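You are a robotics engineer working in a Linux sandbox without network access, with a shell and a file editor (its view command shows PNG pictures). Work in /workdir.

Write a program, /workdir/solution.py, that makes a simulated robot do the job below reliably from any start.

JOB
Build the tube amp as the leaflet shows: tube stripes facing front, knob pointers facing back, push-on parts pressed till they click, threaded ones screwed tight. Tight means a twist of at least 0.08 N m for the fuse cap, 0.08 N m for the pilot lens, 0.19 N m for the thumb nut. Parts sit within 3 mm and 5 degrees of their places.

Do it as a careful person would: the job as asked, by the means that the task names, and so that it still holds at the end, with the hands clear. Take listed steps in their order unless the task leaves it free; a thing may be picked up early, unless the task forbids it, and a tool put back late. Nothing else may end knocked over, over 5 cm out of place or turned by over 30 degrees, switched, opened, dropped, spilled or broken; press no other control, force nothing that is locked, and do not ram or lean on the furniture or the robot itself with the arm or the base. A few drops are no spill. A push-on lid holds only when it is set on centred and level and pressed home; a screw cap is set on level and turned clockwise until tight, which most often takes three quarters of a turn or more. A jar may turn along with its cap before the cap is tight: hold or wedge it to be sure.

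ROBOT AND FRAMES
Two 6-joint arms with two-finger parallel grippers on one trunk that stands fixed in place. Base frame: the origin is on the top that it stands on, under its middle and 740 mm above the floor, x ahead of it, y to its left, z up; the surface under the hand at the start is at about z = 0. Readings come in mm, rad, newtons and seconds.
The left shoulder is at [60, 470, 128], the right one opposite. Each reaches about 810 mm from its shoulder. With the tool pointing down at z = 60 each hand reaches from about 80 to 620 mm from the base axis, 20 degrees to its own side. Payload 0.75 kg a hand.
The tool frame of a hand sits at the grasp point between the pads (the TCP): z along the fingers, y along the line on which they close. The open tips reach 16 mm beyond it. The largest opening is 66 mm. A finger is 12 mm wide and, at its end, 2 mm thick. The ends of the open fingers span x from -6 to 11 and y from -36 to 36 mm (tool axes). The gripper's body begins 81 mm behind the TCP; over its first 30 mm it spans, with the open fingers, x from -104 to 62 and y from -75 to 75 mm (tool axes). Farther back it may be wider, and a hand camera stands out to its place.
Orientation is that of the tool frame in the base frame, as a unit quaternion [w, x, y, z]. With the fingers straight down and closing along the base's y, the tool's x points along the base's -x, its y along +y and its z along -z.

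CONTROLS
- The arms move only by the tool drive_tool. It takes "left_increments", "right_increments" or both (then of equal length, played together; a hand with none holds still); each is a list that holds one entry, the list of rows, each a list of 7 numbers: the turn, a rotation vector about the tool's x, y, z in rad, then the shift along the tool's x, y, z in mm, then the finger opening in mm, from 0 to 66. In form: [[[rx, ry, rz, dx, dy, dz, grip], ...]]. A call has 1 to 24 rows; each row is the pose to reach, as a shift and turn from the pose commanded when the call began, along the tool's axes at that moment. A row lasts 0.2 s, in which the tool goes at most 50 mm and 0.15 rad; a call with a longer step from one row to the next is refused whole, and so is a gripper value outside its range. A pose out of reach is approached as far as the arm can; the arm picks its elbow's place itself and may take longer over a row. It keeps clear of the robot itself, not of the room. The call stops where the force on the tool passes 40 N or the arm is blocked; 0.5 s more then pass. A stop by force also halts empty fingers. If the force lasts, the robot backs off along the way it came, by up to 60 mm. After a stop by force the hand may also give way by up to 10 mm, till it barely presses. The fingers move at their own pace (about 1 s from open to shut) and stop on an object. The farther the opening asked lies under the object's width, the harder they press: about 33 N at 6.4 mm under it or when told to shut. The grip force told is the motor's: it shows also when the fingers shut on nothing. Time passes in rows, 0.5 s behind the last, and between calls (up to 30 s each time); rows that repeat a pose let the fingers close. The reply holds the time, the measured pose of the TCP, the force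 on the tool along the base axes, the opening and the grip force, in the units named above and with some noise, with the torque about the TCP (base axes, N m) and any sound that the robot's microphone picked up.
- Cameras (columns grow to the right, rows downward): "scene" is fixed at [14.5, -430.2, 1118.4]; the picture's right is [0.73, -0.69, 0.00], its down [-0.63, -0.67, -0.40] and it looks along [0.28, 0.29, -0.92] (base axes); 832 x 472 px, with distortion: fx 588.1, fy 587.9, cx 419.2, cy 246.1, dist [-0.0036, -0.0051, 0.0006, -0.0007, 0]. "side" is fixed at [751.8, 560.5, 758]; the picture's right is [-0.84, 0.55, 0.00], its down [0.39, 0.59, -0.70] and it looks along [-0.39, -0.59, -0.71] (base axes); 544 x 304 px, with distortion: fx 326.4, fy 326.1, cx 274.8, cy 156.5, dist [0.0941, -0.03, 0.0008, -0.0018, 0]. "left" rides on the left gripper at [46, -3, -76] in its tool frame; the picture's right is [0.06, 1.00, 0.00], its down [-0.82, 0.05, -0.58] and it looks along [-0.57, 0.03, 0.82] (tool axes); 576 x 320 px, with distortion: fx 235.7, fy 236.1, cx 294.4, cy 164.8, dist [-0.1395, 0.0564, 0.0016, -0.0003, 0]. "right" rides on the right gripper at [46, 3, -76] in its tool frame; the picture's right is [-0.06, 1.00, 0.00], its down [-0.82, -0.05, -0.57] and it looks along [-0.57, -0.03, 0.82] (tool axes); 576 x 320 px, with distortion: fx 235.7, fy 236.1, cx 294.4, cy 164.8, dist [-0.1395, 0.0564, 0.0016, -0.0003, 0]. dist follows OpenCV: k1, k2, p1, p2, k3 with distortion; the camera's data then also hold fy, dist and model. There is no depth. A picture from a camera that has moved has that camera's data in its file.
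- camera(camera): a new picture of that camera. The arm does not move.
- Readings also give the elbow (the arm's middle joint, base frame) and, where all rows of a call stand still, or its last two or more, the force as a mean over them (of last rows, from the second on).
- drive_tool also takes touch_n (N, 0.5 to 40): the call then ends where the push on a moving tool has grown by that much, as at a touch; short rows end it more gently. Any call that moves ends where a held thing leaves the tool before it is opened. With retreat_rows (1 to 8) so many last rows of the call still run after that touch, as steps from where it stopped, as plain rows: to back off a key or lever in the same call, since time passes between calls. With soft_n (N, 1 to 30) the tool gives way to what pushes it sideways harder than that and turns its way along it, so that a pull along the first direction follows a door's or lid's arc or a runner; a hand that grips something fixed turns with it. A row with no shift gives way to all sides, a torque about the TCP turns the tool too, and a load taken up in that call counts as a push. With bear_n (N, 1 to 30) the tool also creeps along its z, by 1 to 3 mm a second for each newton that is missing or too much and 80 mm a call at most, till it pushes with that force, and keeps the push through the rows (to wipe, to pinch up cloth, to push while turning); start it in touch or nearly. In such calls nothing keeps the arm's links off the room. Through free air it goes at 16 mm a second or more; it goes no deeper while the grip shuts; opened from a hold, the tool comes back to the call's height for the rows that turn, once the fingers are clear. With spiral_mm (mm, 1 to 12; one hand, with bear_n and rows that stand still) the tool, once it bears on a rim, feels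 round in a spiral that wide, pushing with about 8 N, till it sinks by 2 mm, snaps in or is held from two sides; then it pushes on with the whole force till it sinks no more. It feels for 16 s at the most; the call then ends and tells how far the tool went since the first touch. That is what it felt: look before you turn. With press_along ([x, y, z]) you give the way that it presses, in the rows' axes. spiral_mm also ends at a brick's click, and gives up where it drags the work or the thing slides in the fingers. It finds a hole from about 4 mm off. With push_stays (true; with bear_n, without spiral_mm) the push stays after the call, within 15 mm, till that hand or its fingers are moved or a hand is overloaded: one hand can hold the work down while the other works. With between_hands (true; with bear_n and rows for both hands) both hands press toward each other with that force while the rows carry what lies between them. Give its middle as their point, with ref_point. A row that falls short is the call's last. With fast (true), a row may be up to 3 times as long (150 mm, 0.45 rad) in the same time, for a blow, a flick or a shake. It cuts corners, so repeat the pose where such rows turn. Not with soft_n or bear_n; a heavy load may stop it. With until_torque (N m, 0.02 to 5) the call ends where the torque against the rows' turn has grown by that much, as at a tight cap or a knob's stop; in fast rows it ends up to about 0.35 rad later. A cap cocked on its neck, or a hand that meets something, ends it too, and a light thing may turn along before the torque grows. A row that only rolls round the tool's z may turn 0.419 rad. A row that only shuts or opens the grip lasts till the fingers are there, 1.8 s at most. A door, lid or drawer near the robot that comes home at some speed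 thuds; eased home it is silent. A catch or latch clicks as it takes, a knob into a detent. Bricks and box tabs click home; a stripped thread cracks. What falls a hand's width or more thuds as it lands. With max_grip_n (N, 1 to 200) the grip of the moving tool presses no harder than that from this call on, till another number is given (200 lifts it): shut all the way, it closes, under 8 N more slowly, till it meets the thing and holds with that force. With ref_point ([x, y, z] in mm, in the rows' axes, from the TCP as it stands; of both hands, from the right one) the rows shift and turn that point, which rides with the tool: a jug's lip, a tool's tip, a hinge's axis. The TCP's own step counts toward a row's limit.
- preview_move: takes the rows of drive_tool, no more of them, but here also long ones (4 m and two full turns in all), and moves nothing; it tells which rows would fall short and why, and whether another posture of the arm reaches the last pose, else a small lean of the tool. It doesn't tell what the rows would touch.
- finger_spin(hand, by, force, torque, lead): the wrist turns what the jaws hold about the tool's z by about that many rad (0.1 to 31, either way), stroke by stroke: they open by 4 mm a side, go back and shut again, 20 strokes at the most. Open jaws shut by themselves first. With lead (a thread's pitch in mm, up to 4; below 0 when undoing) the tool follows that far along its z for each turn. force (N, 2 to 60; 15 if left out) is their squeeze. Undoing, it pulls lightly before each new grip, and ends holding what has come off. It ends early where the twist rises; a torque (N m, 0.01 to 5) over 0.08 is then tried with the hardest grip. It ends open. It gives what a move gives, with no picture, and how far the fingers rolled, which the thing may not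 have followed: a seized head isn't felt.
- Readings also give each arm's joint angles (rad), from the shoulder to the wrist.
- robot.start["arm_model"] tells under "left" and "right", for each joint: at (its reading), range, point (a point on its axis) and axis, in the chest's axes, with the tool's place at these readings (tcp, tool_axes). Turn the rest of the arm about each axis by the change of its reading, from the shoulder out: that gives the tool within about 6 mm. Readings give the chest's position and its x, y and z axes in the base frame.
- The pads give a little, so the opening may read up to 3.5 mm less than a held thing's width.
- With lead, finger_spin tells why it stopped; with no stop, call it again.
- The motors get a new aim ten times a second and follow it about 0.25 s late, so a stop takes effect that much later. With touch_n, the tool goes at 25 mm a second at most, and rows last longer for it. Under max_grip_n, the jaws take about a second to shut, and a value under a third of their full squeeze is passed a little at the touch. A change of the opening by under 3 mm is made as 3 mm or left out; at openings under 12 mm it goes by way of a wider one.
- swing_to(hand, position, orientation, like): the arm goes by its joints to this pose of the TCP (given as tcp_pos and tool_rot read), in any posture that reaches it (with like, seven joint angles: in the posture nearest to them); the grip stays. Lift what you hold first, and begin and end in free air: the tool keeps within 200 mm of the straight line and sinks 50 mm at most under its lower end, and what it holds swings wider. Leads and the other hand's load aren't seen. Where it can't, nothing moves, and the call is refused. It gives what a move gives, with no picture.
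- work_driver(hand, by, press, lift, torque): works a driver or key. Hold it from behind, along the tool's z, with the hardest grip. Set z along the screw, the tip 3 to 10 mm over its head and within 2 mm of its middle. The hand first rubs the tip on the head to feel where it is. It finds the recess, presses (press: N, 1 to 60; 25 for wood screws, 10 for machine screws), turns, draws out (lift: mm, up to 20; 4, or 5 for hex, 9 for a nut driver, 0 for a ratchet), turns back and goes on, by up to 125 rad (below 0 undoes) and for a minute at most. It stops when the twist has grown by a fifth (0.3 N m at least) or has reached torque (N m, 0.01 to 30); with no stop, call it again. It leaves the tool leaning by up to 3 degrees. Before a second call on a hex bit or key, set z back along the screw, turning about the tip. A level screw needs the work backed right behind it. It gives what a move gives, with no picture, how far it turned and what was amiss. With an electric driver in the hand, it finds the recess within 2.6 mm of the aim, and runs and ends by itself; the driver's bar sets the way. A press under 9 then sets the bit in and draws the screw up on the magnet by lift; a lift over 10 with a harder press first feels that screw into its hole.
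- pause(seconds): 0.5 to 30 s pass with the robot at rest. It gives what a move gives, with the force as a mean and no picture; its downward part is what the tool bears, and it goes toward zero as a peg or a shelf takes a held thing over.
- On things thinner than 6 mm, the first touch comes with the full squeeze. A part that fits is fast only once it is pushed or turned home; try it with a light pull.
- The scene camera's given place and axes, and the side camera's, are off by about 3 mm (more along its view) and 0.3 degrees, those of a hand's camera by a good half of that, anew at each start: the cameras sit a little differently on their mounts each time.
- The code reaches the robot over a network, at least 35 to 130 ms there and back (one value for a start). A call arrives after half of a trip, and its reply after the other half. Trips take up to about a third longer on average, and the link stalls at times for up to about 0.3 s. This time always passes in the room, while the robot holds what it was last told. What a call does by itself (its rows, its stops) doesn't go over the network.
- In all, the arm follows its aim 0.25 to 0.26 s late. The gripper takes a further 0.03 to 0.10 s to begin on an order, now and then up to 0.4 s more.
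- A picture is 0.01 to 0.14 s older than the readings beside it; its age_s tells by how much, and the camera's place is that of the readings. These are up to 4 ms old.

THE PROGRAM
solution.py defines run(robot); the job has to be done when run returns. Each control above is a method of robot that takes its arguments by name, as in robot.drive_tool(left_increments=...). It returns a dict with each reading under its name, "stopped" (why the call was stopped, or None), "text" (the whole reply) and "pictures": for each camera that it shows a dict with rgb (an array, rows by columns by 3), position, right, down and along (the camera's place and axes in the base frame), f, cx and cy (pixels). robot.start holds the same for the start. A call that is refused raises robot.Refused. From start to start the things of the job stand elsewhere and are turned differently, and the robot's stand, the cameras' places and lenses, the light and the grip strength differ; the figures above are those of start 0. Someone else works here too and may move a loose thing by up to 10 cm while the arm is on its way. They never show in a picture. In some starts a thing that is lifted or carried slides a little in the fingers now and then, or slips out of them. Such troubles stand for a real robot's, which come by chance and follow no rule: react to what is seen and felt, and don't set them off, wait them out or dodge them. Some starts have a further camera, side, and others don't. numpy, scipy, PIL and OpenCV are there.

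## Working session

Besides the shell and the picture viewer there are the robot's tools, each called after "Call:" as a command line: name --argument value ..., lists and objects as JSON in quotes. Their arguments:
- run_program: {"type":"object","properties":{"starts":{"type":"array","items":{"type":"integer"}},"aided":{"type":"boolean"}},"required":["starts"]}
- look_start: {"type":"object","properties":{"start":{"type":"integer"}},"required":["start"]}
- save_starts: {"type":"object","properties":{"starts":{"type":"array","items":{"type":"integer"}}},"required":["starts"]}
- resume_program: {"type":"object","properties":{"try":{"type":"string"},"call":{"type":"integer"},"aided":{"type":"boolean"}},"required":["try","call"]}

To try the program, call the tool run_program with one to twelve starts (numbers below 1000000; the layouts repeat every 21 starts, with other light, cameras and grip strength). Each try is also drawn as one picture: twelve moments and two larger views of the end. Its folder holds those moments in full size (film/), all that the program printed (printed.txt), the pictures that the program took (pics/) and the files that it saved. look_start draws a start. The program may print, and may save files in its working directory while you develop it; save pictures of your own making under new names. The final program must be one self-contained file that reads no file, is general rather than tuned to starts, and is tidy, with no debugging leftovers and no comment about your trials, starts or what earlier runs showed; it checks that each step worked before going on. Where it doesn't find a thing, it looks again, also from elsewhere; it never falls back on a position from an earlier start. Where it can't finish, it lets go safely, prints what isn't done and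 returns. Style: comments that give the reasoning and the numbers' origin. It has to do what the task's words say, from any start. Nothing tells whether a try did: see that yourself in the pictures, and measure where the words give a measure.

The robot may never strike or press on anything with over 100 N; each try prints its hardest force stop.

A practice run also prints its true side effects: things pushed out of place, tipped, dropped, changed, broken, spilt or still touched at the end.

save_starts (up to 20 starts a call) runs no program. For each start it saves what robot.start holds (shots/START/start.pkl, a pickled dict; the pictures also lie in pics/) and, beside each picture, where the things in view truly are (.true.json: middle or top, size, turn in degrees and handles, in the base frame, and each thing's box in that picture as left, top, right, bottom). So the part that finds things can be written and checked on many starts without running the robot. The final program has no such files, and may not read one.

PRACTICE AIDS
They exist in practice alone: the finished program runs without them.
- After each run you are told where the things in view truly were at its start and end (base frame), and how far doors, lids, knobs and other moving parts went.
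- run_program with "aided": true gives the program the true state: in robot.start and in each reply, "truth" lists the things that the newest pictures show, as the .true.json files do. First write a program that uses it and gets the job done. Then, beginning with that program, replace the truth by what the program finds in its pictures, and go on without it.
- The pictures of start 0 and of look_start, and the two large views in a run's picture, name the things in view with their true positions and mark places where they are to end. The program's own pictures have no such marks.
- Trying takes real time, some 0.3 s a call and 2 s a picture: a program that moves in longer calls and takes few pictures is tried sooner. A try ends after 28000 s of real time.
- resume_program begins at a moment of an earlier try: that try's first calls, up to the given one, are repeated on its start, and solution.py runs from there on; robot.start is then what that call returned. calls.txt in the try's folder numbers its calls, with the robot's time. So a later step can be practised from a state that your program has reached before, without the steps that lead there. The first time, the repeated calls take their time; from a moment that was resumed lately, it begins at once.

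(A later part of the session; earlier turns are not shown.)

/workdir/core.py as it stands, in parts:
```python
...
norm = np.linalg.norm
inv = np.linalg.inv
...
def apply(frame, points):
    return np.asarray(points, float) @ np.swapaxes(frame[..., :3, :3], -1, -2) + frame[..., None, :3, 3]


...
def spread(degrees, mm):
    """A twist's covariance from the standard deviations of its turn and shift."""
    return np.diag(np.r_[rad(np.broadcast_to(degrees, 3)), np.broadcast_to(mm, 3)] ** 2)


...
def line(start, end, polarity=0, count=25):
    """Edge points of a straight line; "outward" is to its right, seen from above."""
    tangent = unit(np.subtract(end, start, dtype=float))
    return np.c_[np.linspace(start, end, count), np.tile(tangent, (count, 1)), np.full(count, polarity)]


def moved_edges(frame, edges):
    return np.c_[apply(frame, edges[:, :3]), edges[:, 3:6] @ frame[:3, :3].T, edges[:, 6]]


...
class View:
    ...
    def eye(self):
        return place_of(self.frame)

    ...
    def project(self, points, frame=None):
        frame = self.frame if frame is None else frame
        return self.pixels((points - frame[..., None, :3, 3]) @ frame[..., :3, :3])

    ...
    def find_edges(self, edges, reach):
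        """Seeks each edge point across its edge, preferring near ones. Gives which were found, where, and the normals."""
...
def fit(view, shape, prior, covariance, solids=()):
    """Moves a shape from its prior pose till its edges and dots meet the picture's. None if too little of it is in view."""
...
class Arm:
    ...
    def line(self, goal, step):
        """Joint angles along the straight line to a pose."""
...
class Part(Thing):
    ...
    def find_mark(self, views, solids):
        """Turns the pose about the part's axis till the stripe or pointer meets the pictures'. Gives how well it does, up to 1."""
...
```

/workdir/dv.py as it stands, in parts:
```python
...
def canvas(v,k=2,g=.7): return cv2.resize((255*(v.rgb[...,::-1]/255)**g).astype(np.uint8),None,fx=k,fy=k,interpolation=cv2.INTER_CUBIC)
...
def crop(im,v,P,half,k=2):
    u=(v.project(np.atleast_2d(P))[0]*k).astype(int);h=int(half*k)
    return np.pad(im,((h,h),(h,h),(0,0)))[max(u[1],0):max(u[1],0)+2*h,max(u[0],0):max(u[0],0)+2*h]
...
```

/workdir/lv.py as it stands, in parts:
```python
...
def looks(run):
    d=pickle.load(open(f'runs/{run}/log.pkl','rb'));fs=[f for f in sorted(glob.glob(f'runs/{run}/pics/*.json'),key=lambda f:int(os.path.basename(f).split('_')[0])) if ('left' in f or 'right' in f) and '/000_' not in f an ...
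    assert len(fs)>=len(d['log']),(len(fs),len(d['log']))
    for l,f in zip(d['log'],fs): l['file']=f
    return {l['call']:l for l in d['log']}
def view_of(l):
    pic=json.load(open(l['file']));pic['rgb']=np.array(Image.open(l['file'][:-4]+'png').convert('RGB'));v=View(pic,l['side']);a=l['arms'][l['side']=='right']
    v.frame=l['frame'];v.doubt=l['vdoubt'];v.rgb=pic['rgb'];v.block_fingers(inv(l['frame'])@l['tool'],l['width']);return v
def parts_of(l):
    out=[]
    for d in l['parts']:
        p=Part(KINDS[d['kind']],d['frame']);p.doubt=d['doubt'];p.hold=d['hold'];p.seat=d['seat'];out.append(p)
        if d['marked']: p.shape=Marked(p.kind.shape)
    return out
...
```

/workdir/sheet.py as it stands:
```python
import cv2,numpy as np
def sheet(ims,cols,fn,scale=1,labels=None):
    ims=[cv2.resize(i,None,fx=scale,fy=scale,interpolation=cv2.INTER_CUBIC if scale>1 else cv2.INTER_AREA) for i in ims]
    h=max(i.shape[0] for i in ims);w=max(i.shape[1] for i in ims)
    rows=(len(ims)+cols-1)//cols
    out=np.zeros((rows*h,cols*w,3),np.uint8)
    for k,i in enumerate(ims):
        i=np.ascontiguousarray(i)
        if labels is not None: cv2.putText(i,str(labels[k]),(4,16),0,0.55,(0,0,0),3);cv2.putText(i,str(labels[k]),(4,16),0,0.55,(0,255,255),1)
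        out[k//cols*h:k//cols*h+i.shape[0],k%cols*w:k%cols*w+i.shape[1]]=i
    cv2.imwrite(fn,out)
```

```bash
cd /workdir && cat src/g_plan.py src/h_hands.py src/i_job.py
```

```text
# ------------------------------------------------------------------------------------------------
# Choosing arm and grasp, and a place to set a part down on where no one grasp will do
# ------------------------------------------------------------------------------------------------

HOVER = 14.0  # how far a part or the finger tips stay above what they are to meet, till a picture has been taken


@dataclass
class Move:
    cost: float
    arm: Arm
    grasp: np.ndarray  # the tool's pose in the part's frame
    seat: Seat
    spin: np.ndarray  # the part's pose in the seat's frame
    stroke: float = 0.0  # how far the hand can then turn it clockwise


def rise_for(kind, frame, tools):
    """How far the open hand must go up for its tips to clear a part in this pose."""
    top = (apply(frame, kind.spheres[:, :3])[:, 2] + kind.spheres[:, 3]).max()
    return top + HOVER - (place_of(tools) + TIP * axis_of(tools))[..., 2]


def strokes(costs):
    """For each grasp: through how many spins the hand can turn on clockwise."""
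    free, steps = np.isfinite(costs), 0
    for step in range(1, costs.shape[-1]):
        free = free & np.isfinite(np.roll(costs, step, -1))
        steps = steps + free
    return steps


def links(first, second):
    """The cost of one grasp in two poses, by the part's spin in the second: spins x arms x grips x grasp's spins."""
    return np.array([first + np.roll(second, -spin, -1) for spin in range(first.shape[-1])])


class Planner:
    def __init__(self, cell):
        self.cell = cell

    def costs(self, part, frame, depth=0.0, wanted=True):
        """What each grasp of the part in this pose costs, by arm, grip and spin. The cost is infinite where an arm
        can't come straight down to it, and grows with the hand's tilt and near things and joint limits."""
        cell, kind = self.cell, part.kind
        tools = frame @ kind.grasps
        tilt, slant = angle_between(axis_of(tools), -Z), np.abs(tools[..., 2, 1])
        costs, solids = np.full((2, *tilt.shape), np.inf), cell.furniture + cell.things([part])
        for arm, cost, chosen in zip(cell.arms, costs, np.broadcast_to(wanted & (tilt < rad(68)) & (slant < 0.55), costs.shape)):
            heights = np.array([0, 0.3, 1])[:, None] * np.maximum(rise_for(kind, frame, tools[chosen]), depth + HOVER)
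            joints = arm.joints_for(shift(z=heights) @ tools[chosen])
            slack, gap = joint_slack(joints).min(0), np.zeros(chosen.sum())
            free = (slack > 0) & (np.ptp(joints, axis=0).max(-1) < 1)
            for stage in joints[::-1]:
                gap[free] = cell.gaps(arm, stage[free], kind.opening, solids)
                free &= gap > 1
            cost[chosen] = np.where(free, 0.5 * (tilt[chosen] / rad(45)) ** 2 + (slant[chosen] / 0.35) ** 2
                                    + np.maximum(1 - gap / 6, 0) ** 2 + np.maximum(1 - slack / 0.2, 0) ** 2, np.inf)
        return costs

    def seat_costs(self, part, seat, frame):
        """The costs in a socket count double, and a thread wants long strokes. Also gives those, in rad."""
        costs = 2 * self.costs(part, frame, seat.depth * (part.seat is None))
        turns = strokes(costs) * 2 * np.pi / part.kind.spins
        return costs + (seat.torque > 0) * 2 / (turns + 0.05), turns

    def best(self, part, costs, seat, spins, turns=None):
        """The cheapest move among the links with these spins."""
        kind, costs = part.kind, costs[spins]
        costs = costs + self.cell.random.uniform(0, 0.05, costs.shape)  # so that a second try differs from the first
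        spin, arm, grip, around = np.unravel_index(costs.argmin(), costs.shape)
        stroke = 0 if turns is None else turns[arm, grip, (around + spins[spin]) % kind.spins]
        return Move(costs.min(), self.cell.arms[arm], kind.grasps[grip, around], seat, kind.spun(spins[spin]), stroke)

    def stopovers(self, part, lying):
        """Free places for setting the part down, upright or lying."""
        cell, kind, others = self.cell, part.kind, self.cell.obstacles([part])
        rings = [] if lying else [ring for ring in cell.rings(kind) if kind.fits_among(others, ring.frame, 1)]
        if not lying and kind.sections[0][2] < kind.sections[0][1]:  # it doesn't stand safely on its stem
            return rings
        places = cell.places(FIELD_X, FIELD_Y)
        reach = np.ones((int(kind.size / 2) + 3,) * 2)
        flat = cv2.erode(places[..., 2], reach) == cv2.dilate(places[..., 2], reach)
        places = places[::4, ::4][(flat & (places[..., 2] < PLATE))[::4, ::4]]
        room = np.min([solid.distance(places + 15 * Z) for solid in others], 0)
        out = np.array([norm(places - arm.shoulder, axis=1) for arm in cell.arms])
        merits = np.where((room > kind.size * lying + 30) & (out.min(0) > 250), np.minimum(room, 90) - out.max(0) / 10, -np.inf)
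        frames = []
        while np.isfinite(merits).any() and len(frames) < (36 if lying else 10):
            place = places[merits.argmax()]
            merits[norm(places - place, axis=1) < 80] = -np.inf
            rest = turn(Z, rad(np.arange(0, 360, 60) + 30 * (len(frames) % 12 > 0))) @ turn(Y, np.pi / 2) if lying else np.eye(4)[None]
            frames += list(pose(place + kind.rest_height(lying * np.pi / 2) * Z) @ rest @ shift(z=-kind.core))
        return rings + [Seat(kind, None, frame) for frame in frames]

    def plan(self, part, seat):
        """The next move: to the seat if a good grasp fits both ends, else to where the part can be taken anew."""
        kind, spins = part.kind, np.arange(part.kind.spins)
        # Grasps are tabled from a spin at which the fingers close level; a marked part's seat is spun alike.
        level = turn(Z, np.arctan2(-part.frame[2, 1], -part.frame[2, 0]) * (abs(part.frame[2, 2]) < 0.98))
        here = self.costs(part, part.frame @ level)
        if np.isinf(here).all():
            raise Wedged(f"the fingers find no room at the {kind.name}")
        there, turns = self.seat_costs(part, seat, seat.frame @ level)
        move = self.best(part, links(here, there), seat, spins[:1] if kind.marked else spins, turns)
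        move.cost = move.cost if part.oriented else np.inf

        wanted = np.isfinite(here + np.zeros_like(there)).any(-1, keepdims=True) | np.isfinite(there).any(-1, keepdims=True)
        for lying, enough in ((False, 3.0), (True, 8.0)):
            for stop in self.stopovers(part, lying) if move.cost > enough else ():
                between = self.costs(part, stop.frame, stop.depth, wanted)
                onward = links(there, between).min((1, 2, 3))
                if not part.oriented:  # the mark must come round to the other side
                    onward = 4 + (stop.frame @ kind.spun(spins))[:, :3, 1] @ (part.frame @ level)[:3, 1] + 10 * lying
                # Where two moves won't do either, at least the part should get more upright.
                onward = np.minimum(onward if kind.marked else np.full(kind.spins, onward.min()), 20 + 5 * lying + self.cell.random.uniform())
                way = self.best(part, links(here, between) + 1.5 + onward[:, None, None, None], stop, spins)
                move = min(move, way, key=lambda option: option.cost)
        if np.isinf(move.cost):
            raise Trouble(f"no way is found to bring the {kind.name} to its place")
        move.grasp, move.spin = level @ move.grasp, (level if move.seat is seat else np.eye(4)) @ move.spin @ inv(level)
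        return move

    def plan_stroke(self, part):
        """The grasp from which a threaded part can best be turned on."""
        costs, turns = self.seat_costs(part, part.seat, part.frame)
        move = self.best(part, costs[None], part.seat, [0], turns)
        if np.isinf(move.cost):
            raise Trouble(f"no arm can turn the {part.kind.name}")
        return move


# ------------------------------------------------------------------------------------------------
# Handling the parts
# ------------------------------------------------------------------------------------------------

FIRM_GRIP = 200  # lifts the limit on the grip


class Fitter:
    def __init__(self, robot):
        self.cell = Cell(robot)
        self.planner = Planner(self.cell)

    def move_to(self, arm, tool, **options):
        stopped = arm.glide(tool, **options)
        if stopped:
            raise Trouble(f"the {arm.side} arm was stopped: {stopped}")

    def sight(self, part, view, degrees, mm):
        """Corrects the part's pose as this hand's camera sees it, first within these bounds, then within wider ones."""
        doubt = part.doubt
        for wider in (1, 4):
            part.doubt = doubt
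            part.loosen(wider * degrees, wider * mm)
            share = part.refine(view, self.cell.things([part]), VIEW_ERROR)
            if share and share >= 0.5:
                return True
        part.doubt = doubt
        return False

    def grip(self, part, move, force=FIRM_GRIP):
        """Goes over the part, looks at it once more, comes straight down and shuts the fingers on it."""
        cell, arm, kind = self.cell, move.arm, part.kind
        cell.park(cell.other(arm))
        arm.opening, tool = kind.opening, part.frame @ move.grasp
        cell.travel(arm, arm.joints_for(shift(z=rise_for(kind, part.frame, tool)) @ tool))
        if not self.sight(part, cell.look(arm), 1, 1.5):
            raise Trouble(f"the {kind.name} does not show under the hand")
        part.straighten()
        tool = part.frame @ move.grasp
        self.move_to(arm, shift(z=HOVER / 2 + rise_for(kind, part.frame, tool) - HOVER) @ tool)
        self.move_to(arm, tool, step=8, rest=1)
        arm.settle(tool, across=1.5, upright=1.5)
        before = arm.tool
        arm.set_fingers(0, max_grip_n=force)
        if not -4.5 < arm.width - kind.width < 4:  # the pads give by up to 3.5 mm
            self.open_and_rise(arm, part)
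            raise Trouble(f"the fingers missed the {kind.name}")
        # The fingers centre the part between them and turn it square to their faces.
        hold = inv((before + arm.tool) / 2) @ part.frame
        hold = aligned(pose(place_of(hold), rotation(rotation_vector(hold[:3, :3]))), axis_of(hold) * [1, 0, 1])
        middle = apply(hold, [place_of(move.grasp @ shift(PAD, 0, 8)) * [not kind.round, 0, 1]])[0]
        arm.part, part.hold = part, shift(y=-middle[1]) @ hold

    def open_and_rise(self, arm, part):
        arm.set_fingers(max(part.kind.opening, arm.width + 8))
        if arm.part:
            part.move(arm.tool @ part.hold)
        arm.part = part.hold = None
        self.move_to(arm, shift(z=max(rise_for(part.kind, part.frame, arm.tool), 0)) @ arm.tool, step=10, rest=1)

    def check_hold(self, arm, degrees, mm):
        """Looks at the held part, which may have slid in the fingers, and at what is under it."""
        part = arm.part
        if arm.width < part.kind.width - 8:
            raise Trouble(f"the {part.kind.name} has slipped out of the fingers")
        seen = self.sight(part, self.cell.look(arm), degrees, mm)
        part.hold = inv(arm.tool) @ part.frame
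        return seen

    def pick(self, part, move):
        arm, ringed = move.arm, [ring.depth for ring in self.cell.rings(part.kind) if norm(place_of(ring.frame - part.frame)) < 8]
        self.grip(part, move)
        self.move_to(arm, shift(z=max(ringed, default=6) + HOVER) @ arm.tool, step=6)

    def set_in(self, part, move):
        """Carries the part over its seat, aims by the camera and lowers it in."""
        cell, arm, seat = self.cell, move.arm, move.seat

        def tool(height):
            """The tool's pose for the part to be this high above home."""
            return shift(z=height) @ seat.frame @ move.spin @ inv(part.hold)

        def height():
            return place_of(arm.tool @ part.hold - seat.frame)[2]

        cell.travel(arm, arm.joints_for(tool(seat.depth + HOVER)))
        self.check_hold(arm, 1.5, 1)
        if not seat.depth:
            self.move_to(arm, tool(4), step=6)
            self.move_to(arm, tool(-1.5), step=2, rest=1)
            return
        for attempt in range(4):
            arm.settle(tool(seat.depth + 4), place_of(part.hold), 2, 2)
            self.check_hold(arm, 0.5, 0.4)
            arm.settle(tool(seat.depth + 4), place_of(part.hold))
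            # First only a little way in, so that the part bears lightly if it meets the rim.
            for goal in (seat.depth - 4, seat.play + 5, seat.play):
                if goal < height() - 1:
                    self.move_to(arm, tool(goal), step=1.5 if height() - goal < 12 else 4, rest=1)
                if height() > goal + 2:
                    break
            arm.follow([arm.joints_for(tool(min(height(), seat.depth) - 1))], rest=2, force=6, point=place_of(part.hold), pace=2)
            if height() < seat.play + 1.5:
                return
            arm.friction[:] = 0
            self.move_to(arm, shift(z=seat.depth + 5 - height()) @ arm.tool, step=4)
        raise Trouble(f"the {part.kind.name} does not go into its place")

    def press(self, arm, tool, point):
        """Pushes straight down, harder and harder, till there is a click. Says whether there was one."""
        clicks, joints = arm.clicks, arm.joints_for(tool)
        for force in (12, 18, 24, 30, 38, 48):
            stopped = arm.follow([joints], rest=3, force=force, point=point, pace=1.5 if force < 32 else 30)
            if arm.clicks > clicks or place_of(arm.tool - tool)[2] < -4:
                break
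        arm.friction[:] = 0
        arm.follow([arm.joints], pace=4)
        return arm.clicks > clicks

    def stroke(self, arm, part, angle, torque):
        """Turns the held part clockwise about its seat's axis. Says whether the twist stopped it."""
        axis = pose(place_of(part.seat.frame))
        angles = np.linspace(0, angle, int(angle / 0.12) + 2)[1:]
        path = arm.joints_for(axis @ shift(z=-0.2 * angles) @ turn(Z, -angles) @ inv(axis) @ arm.tool)
        stopped = arm.follow(path[np.cumprod(joint_slack(path) > -0.06) > 0], rest=2, force=5, point=place_of(part.hold), until_torque=torque)
        arm.friction[:] = 0
        arm.follow([arm.joints], pace=4)
        return stopped


def chassis_seats(chassis):
    """The leaflet's steps 2 to 9, in its order. Heights are those of the part's lower end when it is home and when it first meets its socket."""
    rows = [("fuse cap", [FUSE_AT], 57.7, FUSE_TOP, 4, 0.08), ("pilot lens", [LENS_AT], 59, LENS_TOP, 4, 0.08),
            ("knob", KNOBS_AT, 59, SHAFT_TOP, 1, 0), ("small tube", SMALL_AT, 58.5, SMALL_TOP, 1, 0), ("shield", SMALL_AT, 56, 113.5, 2, 0),
            ("capacitor", CLAMPS_AT, 56, CLAMP_TOP, 1, 0), ("power tube", OCTALS_AT[:2], 57, OCTAL_TOP, 1, 0),
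            ("rectifier", OCTALS_AT[2:], 57, OCTAL_TOP, 1, 0), ("guard", [(0, 0)], POST_TOP, STUD_TOP, 0, 0),
            ("thumb nut", POSTS_AT, 168, STUD_TOP, 4, 0.19)]
    return [Seat(KINDS[name], chassis, shift(*at, home), entry - home, play, torque) for name, places, home, entry, play, torque in rows for at in places]


# ------------------------------------------------------------------------------------------------
# The job
# ------------------------------------------------------------------------------------------------

class Job(Fitter):
    def __init__(self, robot):
        super().__init__(robot)
        self.seats = chassis_seats(self.cell.chassis)

    def loose_part(self, kind):
        """The part of this kind that is easiest to take."""
        loose = [part for part in self.cell.parts if part.kind is kind and part.seat is None]
        if not loose:
            raise Trouble(f"no {kind.name} is to be seen")
        return min(loose, key=lambda part: self.planner.costs(part, part.frame).min())

    def bring(self, seat):
        """Brings a part to the seat, and makes it as fast as the same grasp allows."""
        part = self.loose_part(seat.kind)
        for _ in range(4):
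            self.cell.inspect(part)
            move = self.planner.plan(part, seat)
            self.pick(part, move)
            self.set_in(part, move)
            if move.seat is seat:
                seat.part, part.seat = part, seat
                if seat.torque:
                    self.stroke(move.arm, part, move.stroke, seat.torque + 0.15)
                else:
                    seat.fast = not seat.play or self.press(move.arm, seat.frame @ move.spin @ inv(part.hold), place_of(part.hold))
            self.open_and_rise(move.arm, part)
            if seat.part:
                return move.arm
            part.loosen(4, 3)
        raise Trouble(f"the {part.kind.name} does not come to its place")

    def screw(self, seat):
        part = seat.part
        for _ in range(20):
            part.frame = seat.frame @ shift(z=np.clip(place_of(part.frame - seat.frame)[2], 0, seat.play))
            move = self.planner.plan_stroke(part)
            self.grip(part, move, 22)
            stopped = self.stroke(move.arm, part, move.stroke, seat.torque + 0.15)
            self.open_and_rise(move.arm, part)
            if stopped:
                seat.fast = True
                return

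    def fill(self, seat):
        arm = self.bring(seat)
        self.cell.slid()
        self.sight(seat.part, self.cell.look(arm), 2, 1)
        if seat.torque:
            self.screw(seat)
```

```bash
cd /workdir && cat go.sh build.py ed.py tr.sh; for f in x/dev.py x/cfg.py x/r.py lv.py fake.py; do echo "#### $f"; cat $f; done; ls runs
```

```text
#!/bin/bash
# go.sh "RESUME" "TODO" [extra]
printf "\nRESUME=$1\nTODO=$2\n" > x/cfg.py; python3 build.py x/dev.py x/cfg.py x/r.py $3
import sys,glob,re
def core():
    return ''.join(open(f).read() for f in sorted(glob.glob('/workdir/src/*.py')))
if __name__=='__main__':
    s=core()
    open('/workdir/core.py','w').write(s)
    for extra in sys.argv[1:]: s+='\n'+open(extra).read()
    open('/workdir/solution.py','w').write(s.rstrip()+'\n')
    compile(s,'solution.py','exec'); print(len(s.splitlines()),'lines')
import os;os.chdir('/workdir')
def sub(f,a,b,n=1):
    s=open(f).read();assert s.count(a)>=1,(f,a);open(f,'w').write(s.replace(a,b) if n==0 else s.replace(a,b,n))
def between(f,a,b,new):
    s=open(f).read();i=s.index(a);j=s.index(b,i) if b else len(s);open(f,'w').write(s[:i]+new+s[j:])
#!/bin/bash
# tr.sh run from to  : trace lines between calls
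awk -v a=$2 -v b=$3 '{n=substr($1,2)+0; if(n>=a&&n<=b)print}' runs/$1/trace.txt | sed 's/ \+/ /g; s/\[ /[/g; s/stopped in row/STOP/; s/(right hand)//; s/(left hand)//; s/(the readings are from after the stop)//' | cut -c1-${4:-190}
#### x/dev.py


# ---- development wrapper: logs pictures, calls and state
import pickle,time,sys,os,json,traceback,builtins
np.set_printoptions(precision=1,suppress=True,linewidth=220)
LOG=[];SNAP=[];TR=open('trace.txt','w') if __name__!='core' else sys.stdout;DEV={}
TNAMES={'tube shield':'shield','filter capacitor':'capacitor','power tube':'power tube','rectifier tube':'rectifier','small tube':'small tube','amp knob':'knob','tube guard':'guard'}
def trace(*a): print(f"[{DEV['robot'].n}]",*a,file=TR,flush=True)
def things(r):
    t=r.get('truth');return t if isinstance(t,list) or t is None else t['things']
def extra(r):
    L=[l for l in r['text'].split('\n') if not l.startswith(('left_','right_','time','chest','truth','stops so')) and 'joints allow' not in l]
    return ' | '.join(l[:300].split('; the commanded')[0] for l in L if l.strip())
def stack(): return '>'.join(f.name for f in traceback.extract_stack() if f.filename==stack.__code__.co_filename and f.name not in('stack','call','run','wrapped','drive','follow','glide','<lambda>','run0','<module>','logged_look'))
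class Logged:
    def __init__(s,robot): s.r=robot;s.start=robot.start;s.n=0;s.last=robot.start;s.truth=things(robot.start);DEV['robot']=s
    def __getattr__(s,name):
        f=getattr(s.r,name)
        if name=='Refused': return f
        def call(**kw):
            r=f(**kw);s.n+=1;s.truth=things(r) or s.truth
            if name!='camera':
                s.last=r;h='left' if 'left_increments' in kw else 'right';o={k:(np.round(v,2).tolist() if isinstance(v,list) else v) for k,v in kw.items() if 'increments' not in k}
                a=DEV['cell'].arms[h=='right'] if 'cell' in DEV else None;rows=kw.get(h+'_increments',[[]])[0]
                q=r[h+'_tool_rot'];R=Rotation.from_quat([*q[1:],q[0]]).as_matrix();T=a.tool_at(solve_joints(a.shoulder,pose(r[h+'_tcp_pos'],R))) if a else np.eye(4)
                if a and a.__dict__.get('errors') is not None and DEV['cell'].chassis.frame is not None: T=inv(DEV['cell'].chassis.frame)@T
                trace('   ',h[0],'>'.join(stack().split('>')[-2:]),len(rows),o or '',f"t{r['time']:.0f} p{place_of(T)} w{r[h+'_width']} F{np.array(r[h+'_ft_force'])} Tz{np.dot(r[h+'_wrist_torque'],R[:,2]):.2f}/{r[h+'_wrist_torque'][2]:.2f}",extra(r))
            return r
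        return call
def state(c):
    j=DEV.get('job');S=j.seats if j else []
    return dict(call=DEV['robot'].n,arms=[{k:np.copy(getattr(a,k)) for k in('errors','doubt','friction','opening','command')} for a in c.arms],
      stands=[(s.frame,s.doubt) for s in(c.chassis,*c.boards,c.leaflet)],unseen=bool(c.unseen),fast=[s.fast for s in S],
      parts=[dict(kind=p.kind.name,frame=p.frame,doubt=p.doubt.copy(),hold=p.hold,seat=S.index(p.seat) if p.seat else None,marked=isinstance(p.shape,Marked)) for p in c.parts])
def restore(j,st):
    c=j.cell
    for a,d in zip(c.arms,st['arms']):
        for k in('errors','doubt','friction','opening'): v=d[k];setattr(a,k,v if v.ndim else float(v))
        a.command=a.joints+a.friction-SAG
    for s,(f,d) in zip((c.chassis,*c.boards,c.leaflet),st['stands']): s.frame,s.doubt=f,d
    c.parts=[];c.unseen=[]
    for s,f in zip(j.seats,st.get('fast',[])): s.fast=f
    for d in st['parts']:
        p=Part(KINDS[d['kind']],d['frame']);p.doubt=d['doubt'];c.parts.append(p)
        if d['marked']: p.shape=Marked(p.kind.shape)
        if d['seat'] is not None: p.seat=j.seats[d['seat']];p.seat.part=p
def begin(robot,resume=None):
    """resume=(try folder, call): the state saved at that call"""
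    robot=Logged(robot)
    if resume:
        now=robot.start;robot.start=pickle.load(open(f"/workdir/shots/{int(resume[0].split('start')[1])%21}/start.pkl",'rb'))
        d=pickle.load(open(f'/workdir/runs/{resume[0]}/log.pkl','rb'));robot.start=dict(robot.start,**d['start']);robot.n=resume[1]
    j=Job(robot)
    if resume:
        r=robot.pause(seconds=0.5)
        for a in j.cell.arms: a.note(r)
        restore(j,[s for s in d['snap'] if s['call']==resume[1]][-1]);SNAP.extend(s for s in d['snap'] if s['call']<=resume[1])
    return j
def snap(j): SNAP.append(state(j.cell));dump()
_jinit=Job.__init__
def _j(j,robot): _jinit(j,robot);DEV['job']=j
Job.__init__=_j
def where(p,s):
    f=inv(s.frame)@p.frame;return f"rel{place_of(f)} tilt{np.degrees(angle_between(axis_of(f),Z)):.1f} yaw{np.degrees(yaw_of(f)):.0f}"
def wrap_method(cls,name,after):
    f=getattr(cls,name)
    def wrapped(self,*a,**k):
        try: r=f(self,*a,**k)
        except Trouble as e: trace(name.upper(),'TROUBLE',e);raise
        try: trace(name.upper(),after(self,r,*a,**k))
        except Exception as e: trace('devbug',repr(e))
        return r
    setattr(cls,name,wrapped)
def tilt_of(T): return round(np.degrees(angle_between(axis_of(T),-Z)))
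wrap_method(Cell,'inspect',lambda c,r,p:f"{describe(p)} {[np.round(np.array(x,float)*100).tolist() for x in p.log]} {truth_of(p)}")
wrap_method(Planner,'plan',lambda s,m,p,seat:f"{p.kind.name} {m.arm.side} cost {m.cost:.1f} tilt {tilt_of(p.frame@m.grasp)}/{tilt_of(m.seat.frame@m.spin@m.grasp)} at {apply(m.grasp,[[PAD,0,7.5]])[0]} to {'seat' if m.seat is seat else place_of(m.seat.frame)} stroke {m.stroke:.1f}")
wrap_method(Planner,'plan_stroke',lambda s,m,p:f"{m.arm.side} cost {m.cost:.1f} tilt {tilt_of(m.grasp)} stroke {m.stroke:.1f}")
wrap_method(Fitter,'sight',lambda s,r,p,v,*a:f"{r} {getattr(p,'share',0) or 0:.2f} moved {getattr(p,'moved',0)} {where(p,p.seat) if p.seat else ''} {truth_of(p)}")
_refine=Thing.refine
def _r(t,*a,**k):
    f=t.frame;t.share=_refine(t,*a,**k);d=twist_between(f,t.frame);t.moved=np.r_[np.degrees(d[:3]),d[3:]];return t.share
Thing.refine=_r
_look=Cell.look
def logged_look(c,arm):
    v=_look(c,arm);LOG.append(dict(state(c),side=arm.side,frame=v.frame,vdoubt=v.doubt,joints=v.joints,tracked=v.tracked,width=arm.width,tool=arm.tool,tag=stack(),truth=DEV['robot'].truth))
    trace('  look',arm.side[0],'tracked' if v.tracked else '');return v
Cell.look=logged_look
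_init=Cell.__init__
def _i(c,robot): _init(c,robot);DEV['cell']=c
Cell.__init__=_i
def truth_of(p,frame=None):
    c=DEV['cell'];T=DEV['robot'].truth
    if not T: return ''
    DEV['tc']=tc=([t for t in T if t['name']=='amp chassis'] or [DEV.get('tc')])[0]
    if tc is None: return ''
    g=c.chassis.frame@inv(shift(*tc['centre'][:2])@turn(Z,rad(tc['yaw']))@shift(0,1));f=inv(g)@(p.frame if frame is None else frame)
    mid=apply(f,[[0,0,p.kind.height/2]])[0];ts=sorted([t for t in T if TNAMES.get(t['name'])==p.kind.name],key=lambda t:norm(mid-t['centre']))
    if not ts or norm(mid-ts[0]['centre'])>60: return ''
    t=ts[0];return f"TRUE-est {t['centre']-mid} tilt {t['tilt']}/{np.degrees(angle_between(axis_of(f),Z)):.0f}"+(f" yaw {np.degrees(wrap(rad(t['yaw'])-yaw_of(f))):.0f}" if p.kind.marked or not p.kind.round else '')
def describe(p): return f"{p.kind.name}@{p.core.round()} ax{(axis_of(p.frame)*100).round()}"
def dump(): pickle.dump(dict(log=LOG,snap=SNAP,start={k:x if k!='pictures' else {n:{a:b for a,b in p.items() if a!='rgb'} for n,p in x.items()} for k,x in DEV['robot'].start.items()}),open('log.pkl','wb'))
#### x/cfg.py

RESUME=('024_start0',122)
TODO=[2,3,5,8,13,1]
#### x/r.py
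def run(robot):
    j=begin(robot,RESUME);c=j.cell
    try:
        if not RESUME: c.get_to_know();snap(j);print('known',DEV['robot'].n)
        for i in TODO:
            s=j.seats[i];trace('SEAT',i,s.kind.name)
            try: j.fill(s);print(i,s.kind.name,s.fast,where(s.part,s),DEV['robot'].n)
            except Trouble as e:
                print(i,s.kind.name,'TROUBLE',e,DEV['robot'].n)
                if any(a.part for a in c.arms): break
            snap(j)
    except Exception as e: print('CRASH',repr(e),[(f.name,f.lineno) for f in traceback.extract_tb(e.__traceback__)][-4:])
    finally: dump()
#### lv.py
# lv.py run call [call...] : pictures of looks with the model drawn in
import sys,json,pickle,os
from dv import *
from sheet import sheet
from PIL import Image
def looks(run):
    d=pickle.load(open(f'runs/{run}/log.pkl','rb'));fs=[f for f in sorted(glob.glob(f'runs/{run}/pics/*.json'),key=lambda f:int(os.path.basename(f).split('_')[0])) if ('left' in f or 'right' in f) and '/000_' not in f and 'true' not in f]
    assert len(fs)>=len(d['log']),(len(fs),len(d['log']))
    for l,f in zip(d['log'],fs): l['file']=f
    return {l['call']:l for l in d['log']}
def view_of(l):
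    pic=json.load(open(l['file']));pic['rgb']=np.array(Image.open(l['file'][:-4]+'png').convert('RGB'));v=View(pic,l['side']);a=l['arms'][l['side']=='right']
    v.frame=l['frame'];v.doubt=l['vdoubt'];v.rgb=pic['rgb'];v.block_fingers(inv(l['frame'])@l['tool'],l['width']);return v
def parts_of(l):
    out=[]
    for d in l['parts']:
        p=Part(KINDS[d['kind']],d['frame']);p.doubt=d['doubt'];p.hold=d['hold'];p.seat=d['seat'];out.append(p)
        if d['marked']: p.shape=Marked(p.kind.shape)
    return out
def draw(l,k=2,half=None,over=True):
    v=view_of(l);im=canvas(v,k);P=parts_of(l)
    if over:
        for p in P:
            if norm(p.core-v.eye)<330: e,_=p.shape.marks(apply(inv(p.frame),[v.eye])[0]);mark(im,v,apply(p.frame,e[:,:3]),(0,255,0),k,r=0 if k<3 else 1)
        f=l['stands'][0][0];mark(im,v,apply(f,CHASSIS.edges[:,:3]),(0,255,255),k,r=0)
    if half: im=crop(im,v,l['tool'][:3,3]+10*l['tool'][:3,2] if not isinstance(half,tuple) else half[1],half if not isinstance(half,tuple) else half[0],k)
    return im
if __name__=='__main__':
    L=looks(sys.argv[1]);half=int(sys.argv[2]);cs=[int(a) for a in sys.argv[3:]];k=3 if half and half<70 else 2 if half else 1
    sheet([draw(L[c],k if half else 2,half) for c in cs],min(len(cs),4 if half else 2),'v/a.png',1 if half else .7,[str(c) for c in cs])
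#### fake.py
# kinematic dry run of the whole job on surveyed layouts: catches crashes, reach and route failures
import sys,time,pickle,traceback,core
from core import *
import t34
class Fake:
    def __init__(s,n,c):
        s.start=pickle.load(open(f'shots/{n}/start.pkl','rb'));s.n=0;s.pics=0;s.rows=0;s.r=dict(s.start);s.cmd={};s.strokes=0
    def sync(s,a):
        q=s.cmd[a.side]+SAG;q=q-np.clip(q-s.q[a.side],-FRICTION,FRICTION);s.q[a.side]=q;T=joint_frames(a.shoulder,q)[-1]
        s.r[a.side+'_tcp_pos']=place_of(T);x=Rotation.from_matrix(T[:3,:3]).as_quat();s.r[a.side+'_tool_rot']=[x[3],*x[:3]]
    def drive_tool(s,**k):
        s.n+=1;h='left' if 'left_increments' in k else 'right';a=s.job.cell.arms[h=='right'];R=np.array(k[h+'_increments'][0]);s.rows+=len(R);assert 1<=len(R)<=24
        P=np.concatenate([[np.eye(4)],pose(R[:,3:6],rotation(R[:,:3]))]);d=twist_between(P[:-1],P[1:]);assert norm(d[:,:3],axis=1).max()<=.15 and norm(d[:,3:],axis=1).max()<=50
        s.cmd[h]=solve_joints(a.shoulder,joint_frames(a.shoulder,s.cmd[h])[-1]@P[-1]);assert np.isfinite(s.cmd[h]).all()
        fr=[f.name for f in traceback.extract_stack()];s.r['stopped']=None;s.r['text']=''
        if 'stroke' in fr and 'until_torque' in k:
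            s.strokes+=1
            if s.strokes%3==0: s.r['stopped']='torque';s.cmd[h]=s.q[h]
        if 'press' in fr: s.r['text']='heard: snap'
        elif not(k.get('until_torque') and s.r['stopped']): s.sync(a)
        s.r[h+'_width']=R[-1,6] if R[-1,6]>0 else s.kind.width-1
        return dict(s.r)
    def pause(s,seconds): return dict(s.r)
    def camera(s,camera):
        s.pics+=1;p=dict(s.start['pictures'][camera])
        if camera!='scene':
            a=s.job.cell.arms[camera=='right'];T=joint_frames(a.shoulder,s.q[camera])[-1]@a.nominal_mount;p.update(position=place_of(T),right=T[:3,0],down=T[:3,1],along=T[:3,2])
        return dict(pictures={camera:p})
def fake(n):
    c=t34.load23(n,k=0) if n in(0,5,8,10) else t34.load22(n);r=Fake(n,c);j=Job(r);r.job=j;e=j.cell;e.unseen=[];e.parts=c.parts
    for a,b in zip(e.arms,c.arms): a.errors=b.errors;a.doubt=a.doubt*1e-4
    for a,b in zip((e.chassis,*e.boards,e.leaflet),(c.chassis,*c.boards,c.leaflet)): a.frame=b.frame;a.doubt=spread(.1,.3)
    r.cmd={a.side:a.command for a in e.arms};r.q={a.side:a.joints for a in e.arms};return j,r
core.fit=lambda view,shape,prior,cov,solids=():Fit(prior,np.eye(6),100,.9)
core.seek=lambda kind,views,places,weights,solids,guesses,random:[(.7,g) for g in guesses]
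def fm(p,views,solids):
    if not p.__dict__.get('spun'): p.spun=True;p.frame=p.frame@turn(Z,np.random.uniform(0,7))
    p.shape=Marked(p.kind.shape);return .7
Part.find_mark=fm
if __name__=='__main__':
  for n in map(int,sys.argv[1:]):
    j,r=fake(n);t=time.process_time();out=[]
    for i,s in enumerate(j.seats):
        r.kind=s.kind;r.strokes=0
        try: j.fill(s)
        except Trouble as e:
            out.append(f'{i}:{e} [{">".join(f.name for f in traceback.extract_tb(e.__traceback__)[2:])}]')
            for a in j.cell.arms:
                if a.part: p=a.part;a.part=p.hold=None;p.frame=s.frame;p.seat=s
    print(n,f'{time.process_time()-t:.0f}s calls {r.n} rows {r.rows} pics {r.pics}',*out,sep='\n   ',flush=True)
003_start2
004_start2
005_start2
006_start15
007_start15
008_start4
009_start2
010_start0
010_start1
010_start9
011_start4
012_start4
013_start4
014_start4
015_start0
016_start4
017_start0
018_start0
019_start0
020_start0
021_start0
022_start1
022_start12
022_start13
022_start14
022_start18
022_start2
022_start3
022_start4
022_start6
022_start7
023_start0
023_start10
023_start11
023_start15
023_start16
023_start17
023_start19
023_start20
023_start3
023_start5
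023_start8
023_start9
024_start0
024_start11
025_start0
026_start0
027_start0
```

```bash
cd /workdir && grep -n "SEAT\|TROUBLE" runs/027_start0/trace.txt; ./tr.sh 027_start0 232 290 170 | tail -62
```

```text
2:[123] SEAT 2 knob
48:[161] SEAT 3 knob
80:[186] SEAT 5 small tube
114:[213] SEAT 8 shield
[232] r set_in>travel 20 t472 p[-100.3 -64.7 191.6] w28.6 F[2.1 1.3 4.1] Tz0.02/0.18 
[233] look r 
[233] SIGHT True 0.94 moved [-0.5 0.2 -0.1 0.6 -1.3 0.1] TRUE-est [-0. -1.3 -0.5] tilt 1/1
[234] r set_in>settle 3 t474 p[-99.8 -60.2 175.8] w28.6 F[1.9 0.5 3.1] Tz0.03/0.19 
[235] look r 
[235] SIGHT True 0.90 moved [0. 0. -0. 0.1 -0.1 0. ] TRUE-est [-0.3 -1.1 -0.7] tilt 0/0
[236] r set_in>settle 2 t475 p[-100.1 -62.3 174.3] w28.6 F[7.6 6.9 0.5] Tz0.02/0.11 
[237] r set_in>settle 2 t476 p[-99.8 -62. 174.3] w28.6 F[5.9 5.2 0.6] Tz0.06/0.15 
[238] r set_in>move_to 6 t478 p[-100.6 -60.9 168.1] w28.6 F[-0.3 -1.4 3.1] Tz0.01/0.19 
[239] r set_in>move_to 13 t481 p[-100.3 -60.8 123.7] w28.6 F[3.8 1.4 10. ] Tz0.10/0.23 
[240] r bring>set_in 6 t483 p[-100.4 -60.6 123.6] w28.6 F[4.9 1.1 15.7] Tz0.13/0.20 
[241] r set_in>move_to 14 t486 p[-99.8 -61.4 173.8] w28.6 F[0.2 0.8 -6.6] Tz0.02/-0.20 
[242] look r 
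[242] SIGHT True 0.90 moved [-0.2 -0.2 -0. 0.3 -0.3 0. ] TRUE-est [0.2 -1.4 0. ] tilt 1/0
[243] r set_in>settle 2 t487 p[-101. -61.1 175. ] w28.6 F[-7.1 -6.5 -2.5] Tz-0.01/-0.15 
[244] r set_in>move_to 6 t489 p[-100.7 -62. 167.9] w28.6 F[0.2 0.1 3.7] Tz0.02/0.16 
[245] r set_in>move_to 13 t492 p[-100.7 -60.9 123.6] w28.6 F[2.3 -2.3 9. ] Tz0.10/0.20 
[246] r bring>set_in 10 t495 p[-100.5 -60.7 123.4] w28.6 F[-0.9 -3.1 17.2] Tz0.07/0.20 
[247] r set_in>move_to 14 t498 p[-99.6 -60.6 172.1] w28.6 F[-0.7 0.1 -5.9] Tz0.02/-0.22 
[248] r set_in>settle 2 t499 p[-100.3 -61.8 176.2] w28.6 F[2.5 4.1 -2.7] Tz0.02/-0.21 
[249] look r 
[249] SIGHT True 0.95 moved [-0.1 -0.1 -0.4 0.1 -0.1 0. ] TRUE-est [-0.2 -1.3 -0.3] tilt 0/0
[250] r set_in>settle 2 t500 p[-100. -61.7 177.5] w28.6 F[-5.8 -4. -3.1] Tz-0.02/-0.16 
[251] r set_in>settle 2 t501 p[-99.8 -61.5 176.8] w28.6 F[0.3 -0.2 2.9] Tz0.02/0.06 
[252] r set_in>move_to 8 t504 p[-102.9 -61.1 166.8] w28.6 F[1.7 1. 3.7] Tz0.02/0.22 
[253] r set_in>move_to 13 t507 p[-99.9 -61.6 123.6] w28.6 F[2.2 -0.2 8.4] Tz0.10/0.20 
[254] r bring>set_in 6 t508 p[-100. -61.4 123.6] w28.6 F[-4.5 -6.9 10.1] Tz0.12/-0.14 
[255] r set_in>move_to 14 t512 p[-99.1 -61.3 171.7] w28.6 F[-0.4 0.2 -7.1] Tz-0.02/-0.21 
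[256] r set_in>settle 2 t513 p[-100. -60.5 176.7] w28.6 F[3.9 4.1 -2.6] Tz0.01/-0.17 
[257] look r 
[257] SIGHT True 0.92 moved [-0.1 -0.1 -0.8 0.1 -0.1 0. ] TRUE-est [0.2 -1.8 -1. ] tilt 1/0
[258] r set_in>settle 2 t514 p[-101.5 -62. 178. ] w28.6 F[-7.3 -6.3 -2.7] Tz0.02/-0.21 
[259] r set_in>settle 2 t515 p[-101. -61.5 175.4] w28.6 F[-6.5 -6.5 -1.7] Tz-0.02/0.06 
[260] r set_in>move_to 7 t517 p[-100.5 -61.8 167.7] w28.6 F[1.4 1. 4.3] Tz-0.01/0.19 
[261] r set_in>move_to 13 t520 p[-99.5 -60.8 123.5] w28.6 F[3. 0. 8.7] Tz0.12/0.20 
[262] r bring>set_in 6 t522 p[-100.2 -61. 123.8] w28.6 F[7.5 4.6 9.1] Tz0.07/0.17 
[263] r set_in>move_to 14 t525 p[-100.1 -62.2 171.8] w28.6 F[-0.9 -0.5 -4.9] Tz-0.03/-0.14 
```

View /workdir/start0/pics/000_scene.png

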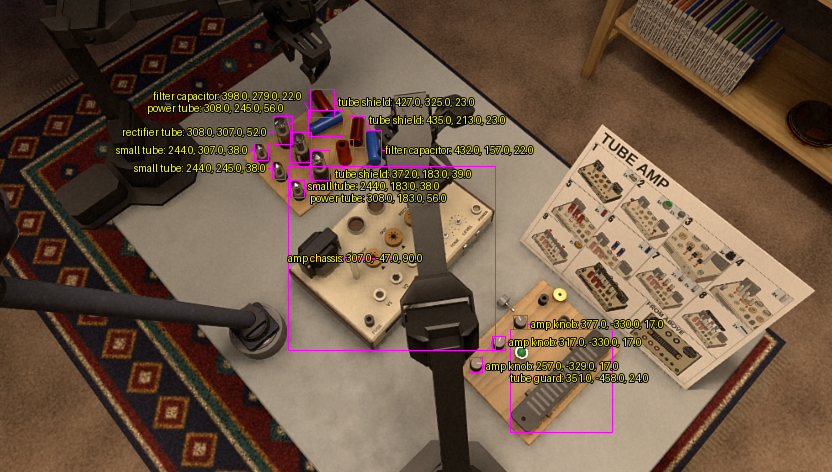

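```bash
cd /workdir && cat dv.py | head -40; cat > t36.py <<'E'
from lv import *
L=looks('027_start0');ims=[];tags=[]
for c,l in L.items():
    if c>186: break
    P=[p for p in parts_of(l) if p.kind.name=='knob'];v=view_of(l)
    p=min(P,key=lambda p:norm(p.core-l['tool'][:3,3]-40*l['tool'][:3,2]))
    im=canvas(v,5);ims.append(crop(im,v,p.core,32,5));tags.append(f"{c} {norm(p.core-v.eye):.0f}")
sheet(ims[:12],4,'v/a.png',1,tags)
E
python3 t36.py
```

```text
# offline drawing helpers
from core import *
import pickle,time,glob
from sheet import sheet
np.set_printoptions(precision=2,suppress=True,linewidth=170)
def _u(): pass
def canvas(v,k=2,g=.7): return cv2.resize((255*(v.rgb[...,::-1]/255)**g).astype(np.uint8),None,fx=k,fy=k,interpolation=cv2.INTER_CUBIC)
def mark(im,v,P,c=(0,255,0),k=2,r=1):
    for u in v.project(np.atleast_2d(P)[:,:3]):
        if r: cv2.circle(im,tuple(((u+.5)*k-.5).round().astype(int)),r,c,-1)
        else:
            x,y=((u+.5)*k-.5).round().astype(int)
            if 0<=y<im.shape[0] and 0<=x<im.shape[1]: im[y,x]=c
def wire(s):
    h=s.half
    if s.round: P=np.vstack([ring(0,0,z,h[0],0,40)[:,:3] for z in(-h[2],h[2])])
    else:
        P=[]
        for a in range(3):
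            for sg in itertools.product((-1,1),repeat=2):
                t=np.linspace(-1,1,int(h[a]/1.5)+2);P.append(np.insert(np.tile(sg,(len(t),1)).astype(float),a,t,1)*h)
        P=np.vstack(P)
    return apply(s.frame,P)
def crop(im,v,P,half,k=2):
    u=(v.project(np.atleast_2d(P))[0]*k).astype(int);h=int(half*k)
    return np.pad(im,((h,h),(h,h),(0,0)))[max(u[1],0):max(u[1],0)+2*h,max(u[0],0):max(u[0],0)+2*h]
def readpose(l,h):
    q=l[h+'_tool_rot'];return pose(l[h+'_tcp_pos'],Rotation.from_quat([*q[1:],q[0]]).as_matrix())
```

View /workdir/v/a.png

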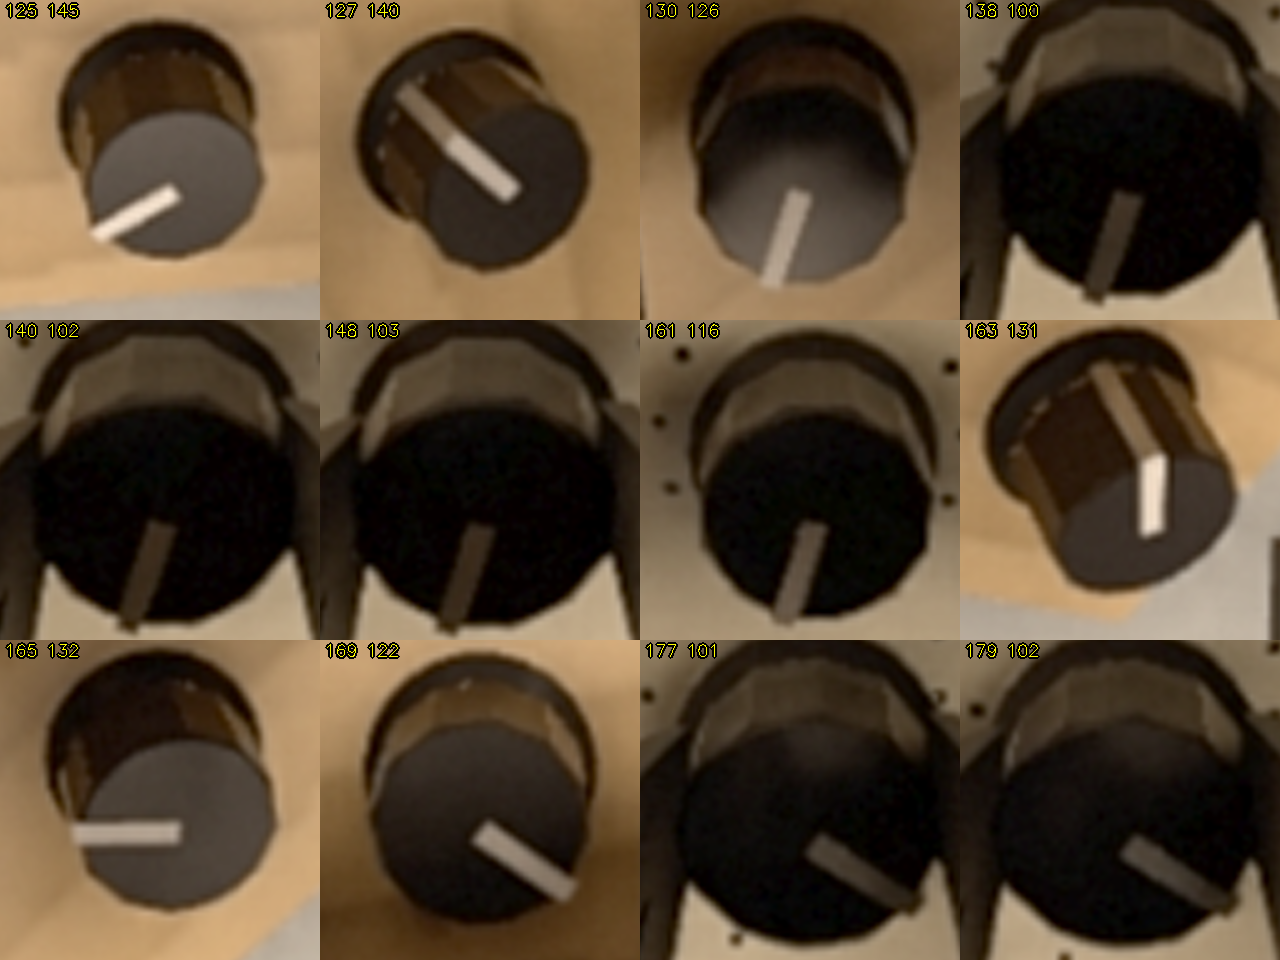

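```bash
cd /workdir && cat > t37.py <<'E'
from lv import *
import core
L=looks('027_start0');L.update({-k:v for k,v in looks('026_start0').items()})
A=[];b=[]
for c,l in L.items():
    if abs(c)>186: continue
    P=[p for p in parts_of(l) if p.kind.name=='knob'];v=view_of(l)
    p=min(P,key=lambda p:norm(p.core-l['tool'][:3,3]-40*l['tool'][:3,2]))
    if norm(p.core-v.eye)>160 or c<0: continue
    p.shape=p.kind.shape;f=fit(v,p.shape,p.frame,spread(.5,2));p.frame=f.frame;s=p.find_mark([v],[])
    if s<.35: continue
    out=[]
    for sg in(1,-1):
        e=line((1.2*sg,5-4*sg,18),(1.2*sg,5+4*sg,18),-1,20);ok,uv,ac=v.find_edges(moved_edges(p.frame,e),2.5)
        e=e[ok];u0=v.project(apply(p.frame,e[:,:3]));u1=v.project(apply(p.frame,e[:,:3]+.1*X))
        x=e[:,0]+.1*((uv-u0)*ac).sum(1)/((u1-u0)*ac).sum(1);k=np.polyfit(e[:,1],x,1);out.append(k)
    out=np.array(out);eye=apply(inv(p.frame),[v.eye])[0]-18*Z
    print(c,f"share {f.share:.2f} slope {np.degrees(out[:,0])} offs0 {out[:,1].mean():.2f} half {(np.polyval(out[0],5)-np.polyval(out[1],5))/2:.2f} eye {eye[:2]/eye[2]}")
    A.append([-eye[0]/eye[2]]);b.append(out[:,1].mean())
print(np.linalg.lstsq(np.array(A),b)[0])
E
python3 t37.py
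```

```text
125 share 0.86 slope [0.01 0.56] offs0 -0.07 half 1.44 eye [ 0.75 -0.3 ]
127 share 0.80 slope [-1.82 -1.48] offs0 0.29 half 1.39 eye [0.09 0.72]
130 share 0.90 slope [0.9  2.19] offs0 -0.08 half 1.18 eye [ 0.09 -0.39]
138 share 0.89 slope [1.02 1.69] offs0 -0.23 half 1.18 eye [ 0.13 -0.51]
140 share 0.92 slope [1.01 1.22] offs0 -0.20 half 1.18 eye [ 0.14 -0.5 ]
148 share 0.97 slope [1.81 2.02] offs0 -0.06 half 1.15 eye [ 0.13 -0.51]
161 share 0.84 slope [ 0.21 -1.11] offs0 -0.06 half 1.24 eye [ 0.14 -0.42]
163 share 0.74 slope [-4.54 -6.41] offs0 0.88 half 1.39 eye [-0.48  1.25]
165 share 0.76 slope [-0.41  1.1 ] offs0 0.03 half 1.38 eye [0.69 0.24]
169 share 0.89 slope [-2.48 -2.36] offs0 0.31 half 1.37 eye [-0.32 -0.25]
177 share 0.80 slope [-3.87 -1.12] offs0 0.16 half 1.20 eye [-0.41 -0.32]
179 share 0.85 slope [-4.52 -2.11] offs0 0.33 half 1.22 eye [-0.39 -0.3 ]
186 share 0.80 slope [-3.16 -2.74] offs0 0.37 half 1.34 eye [-0.33 -0.23]
[0.5]
```

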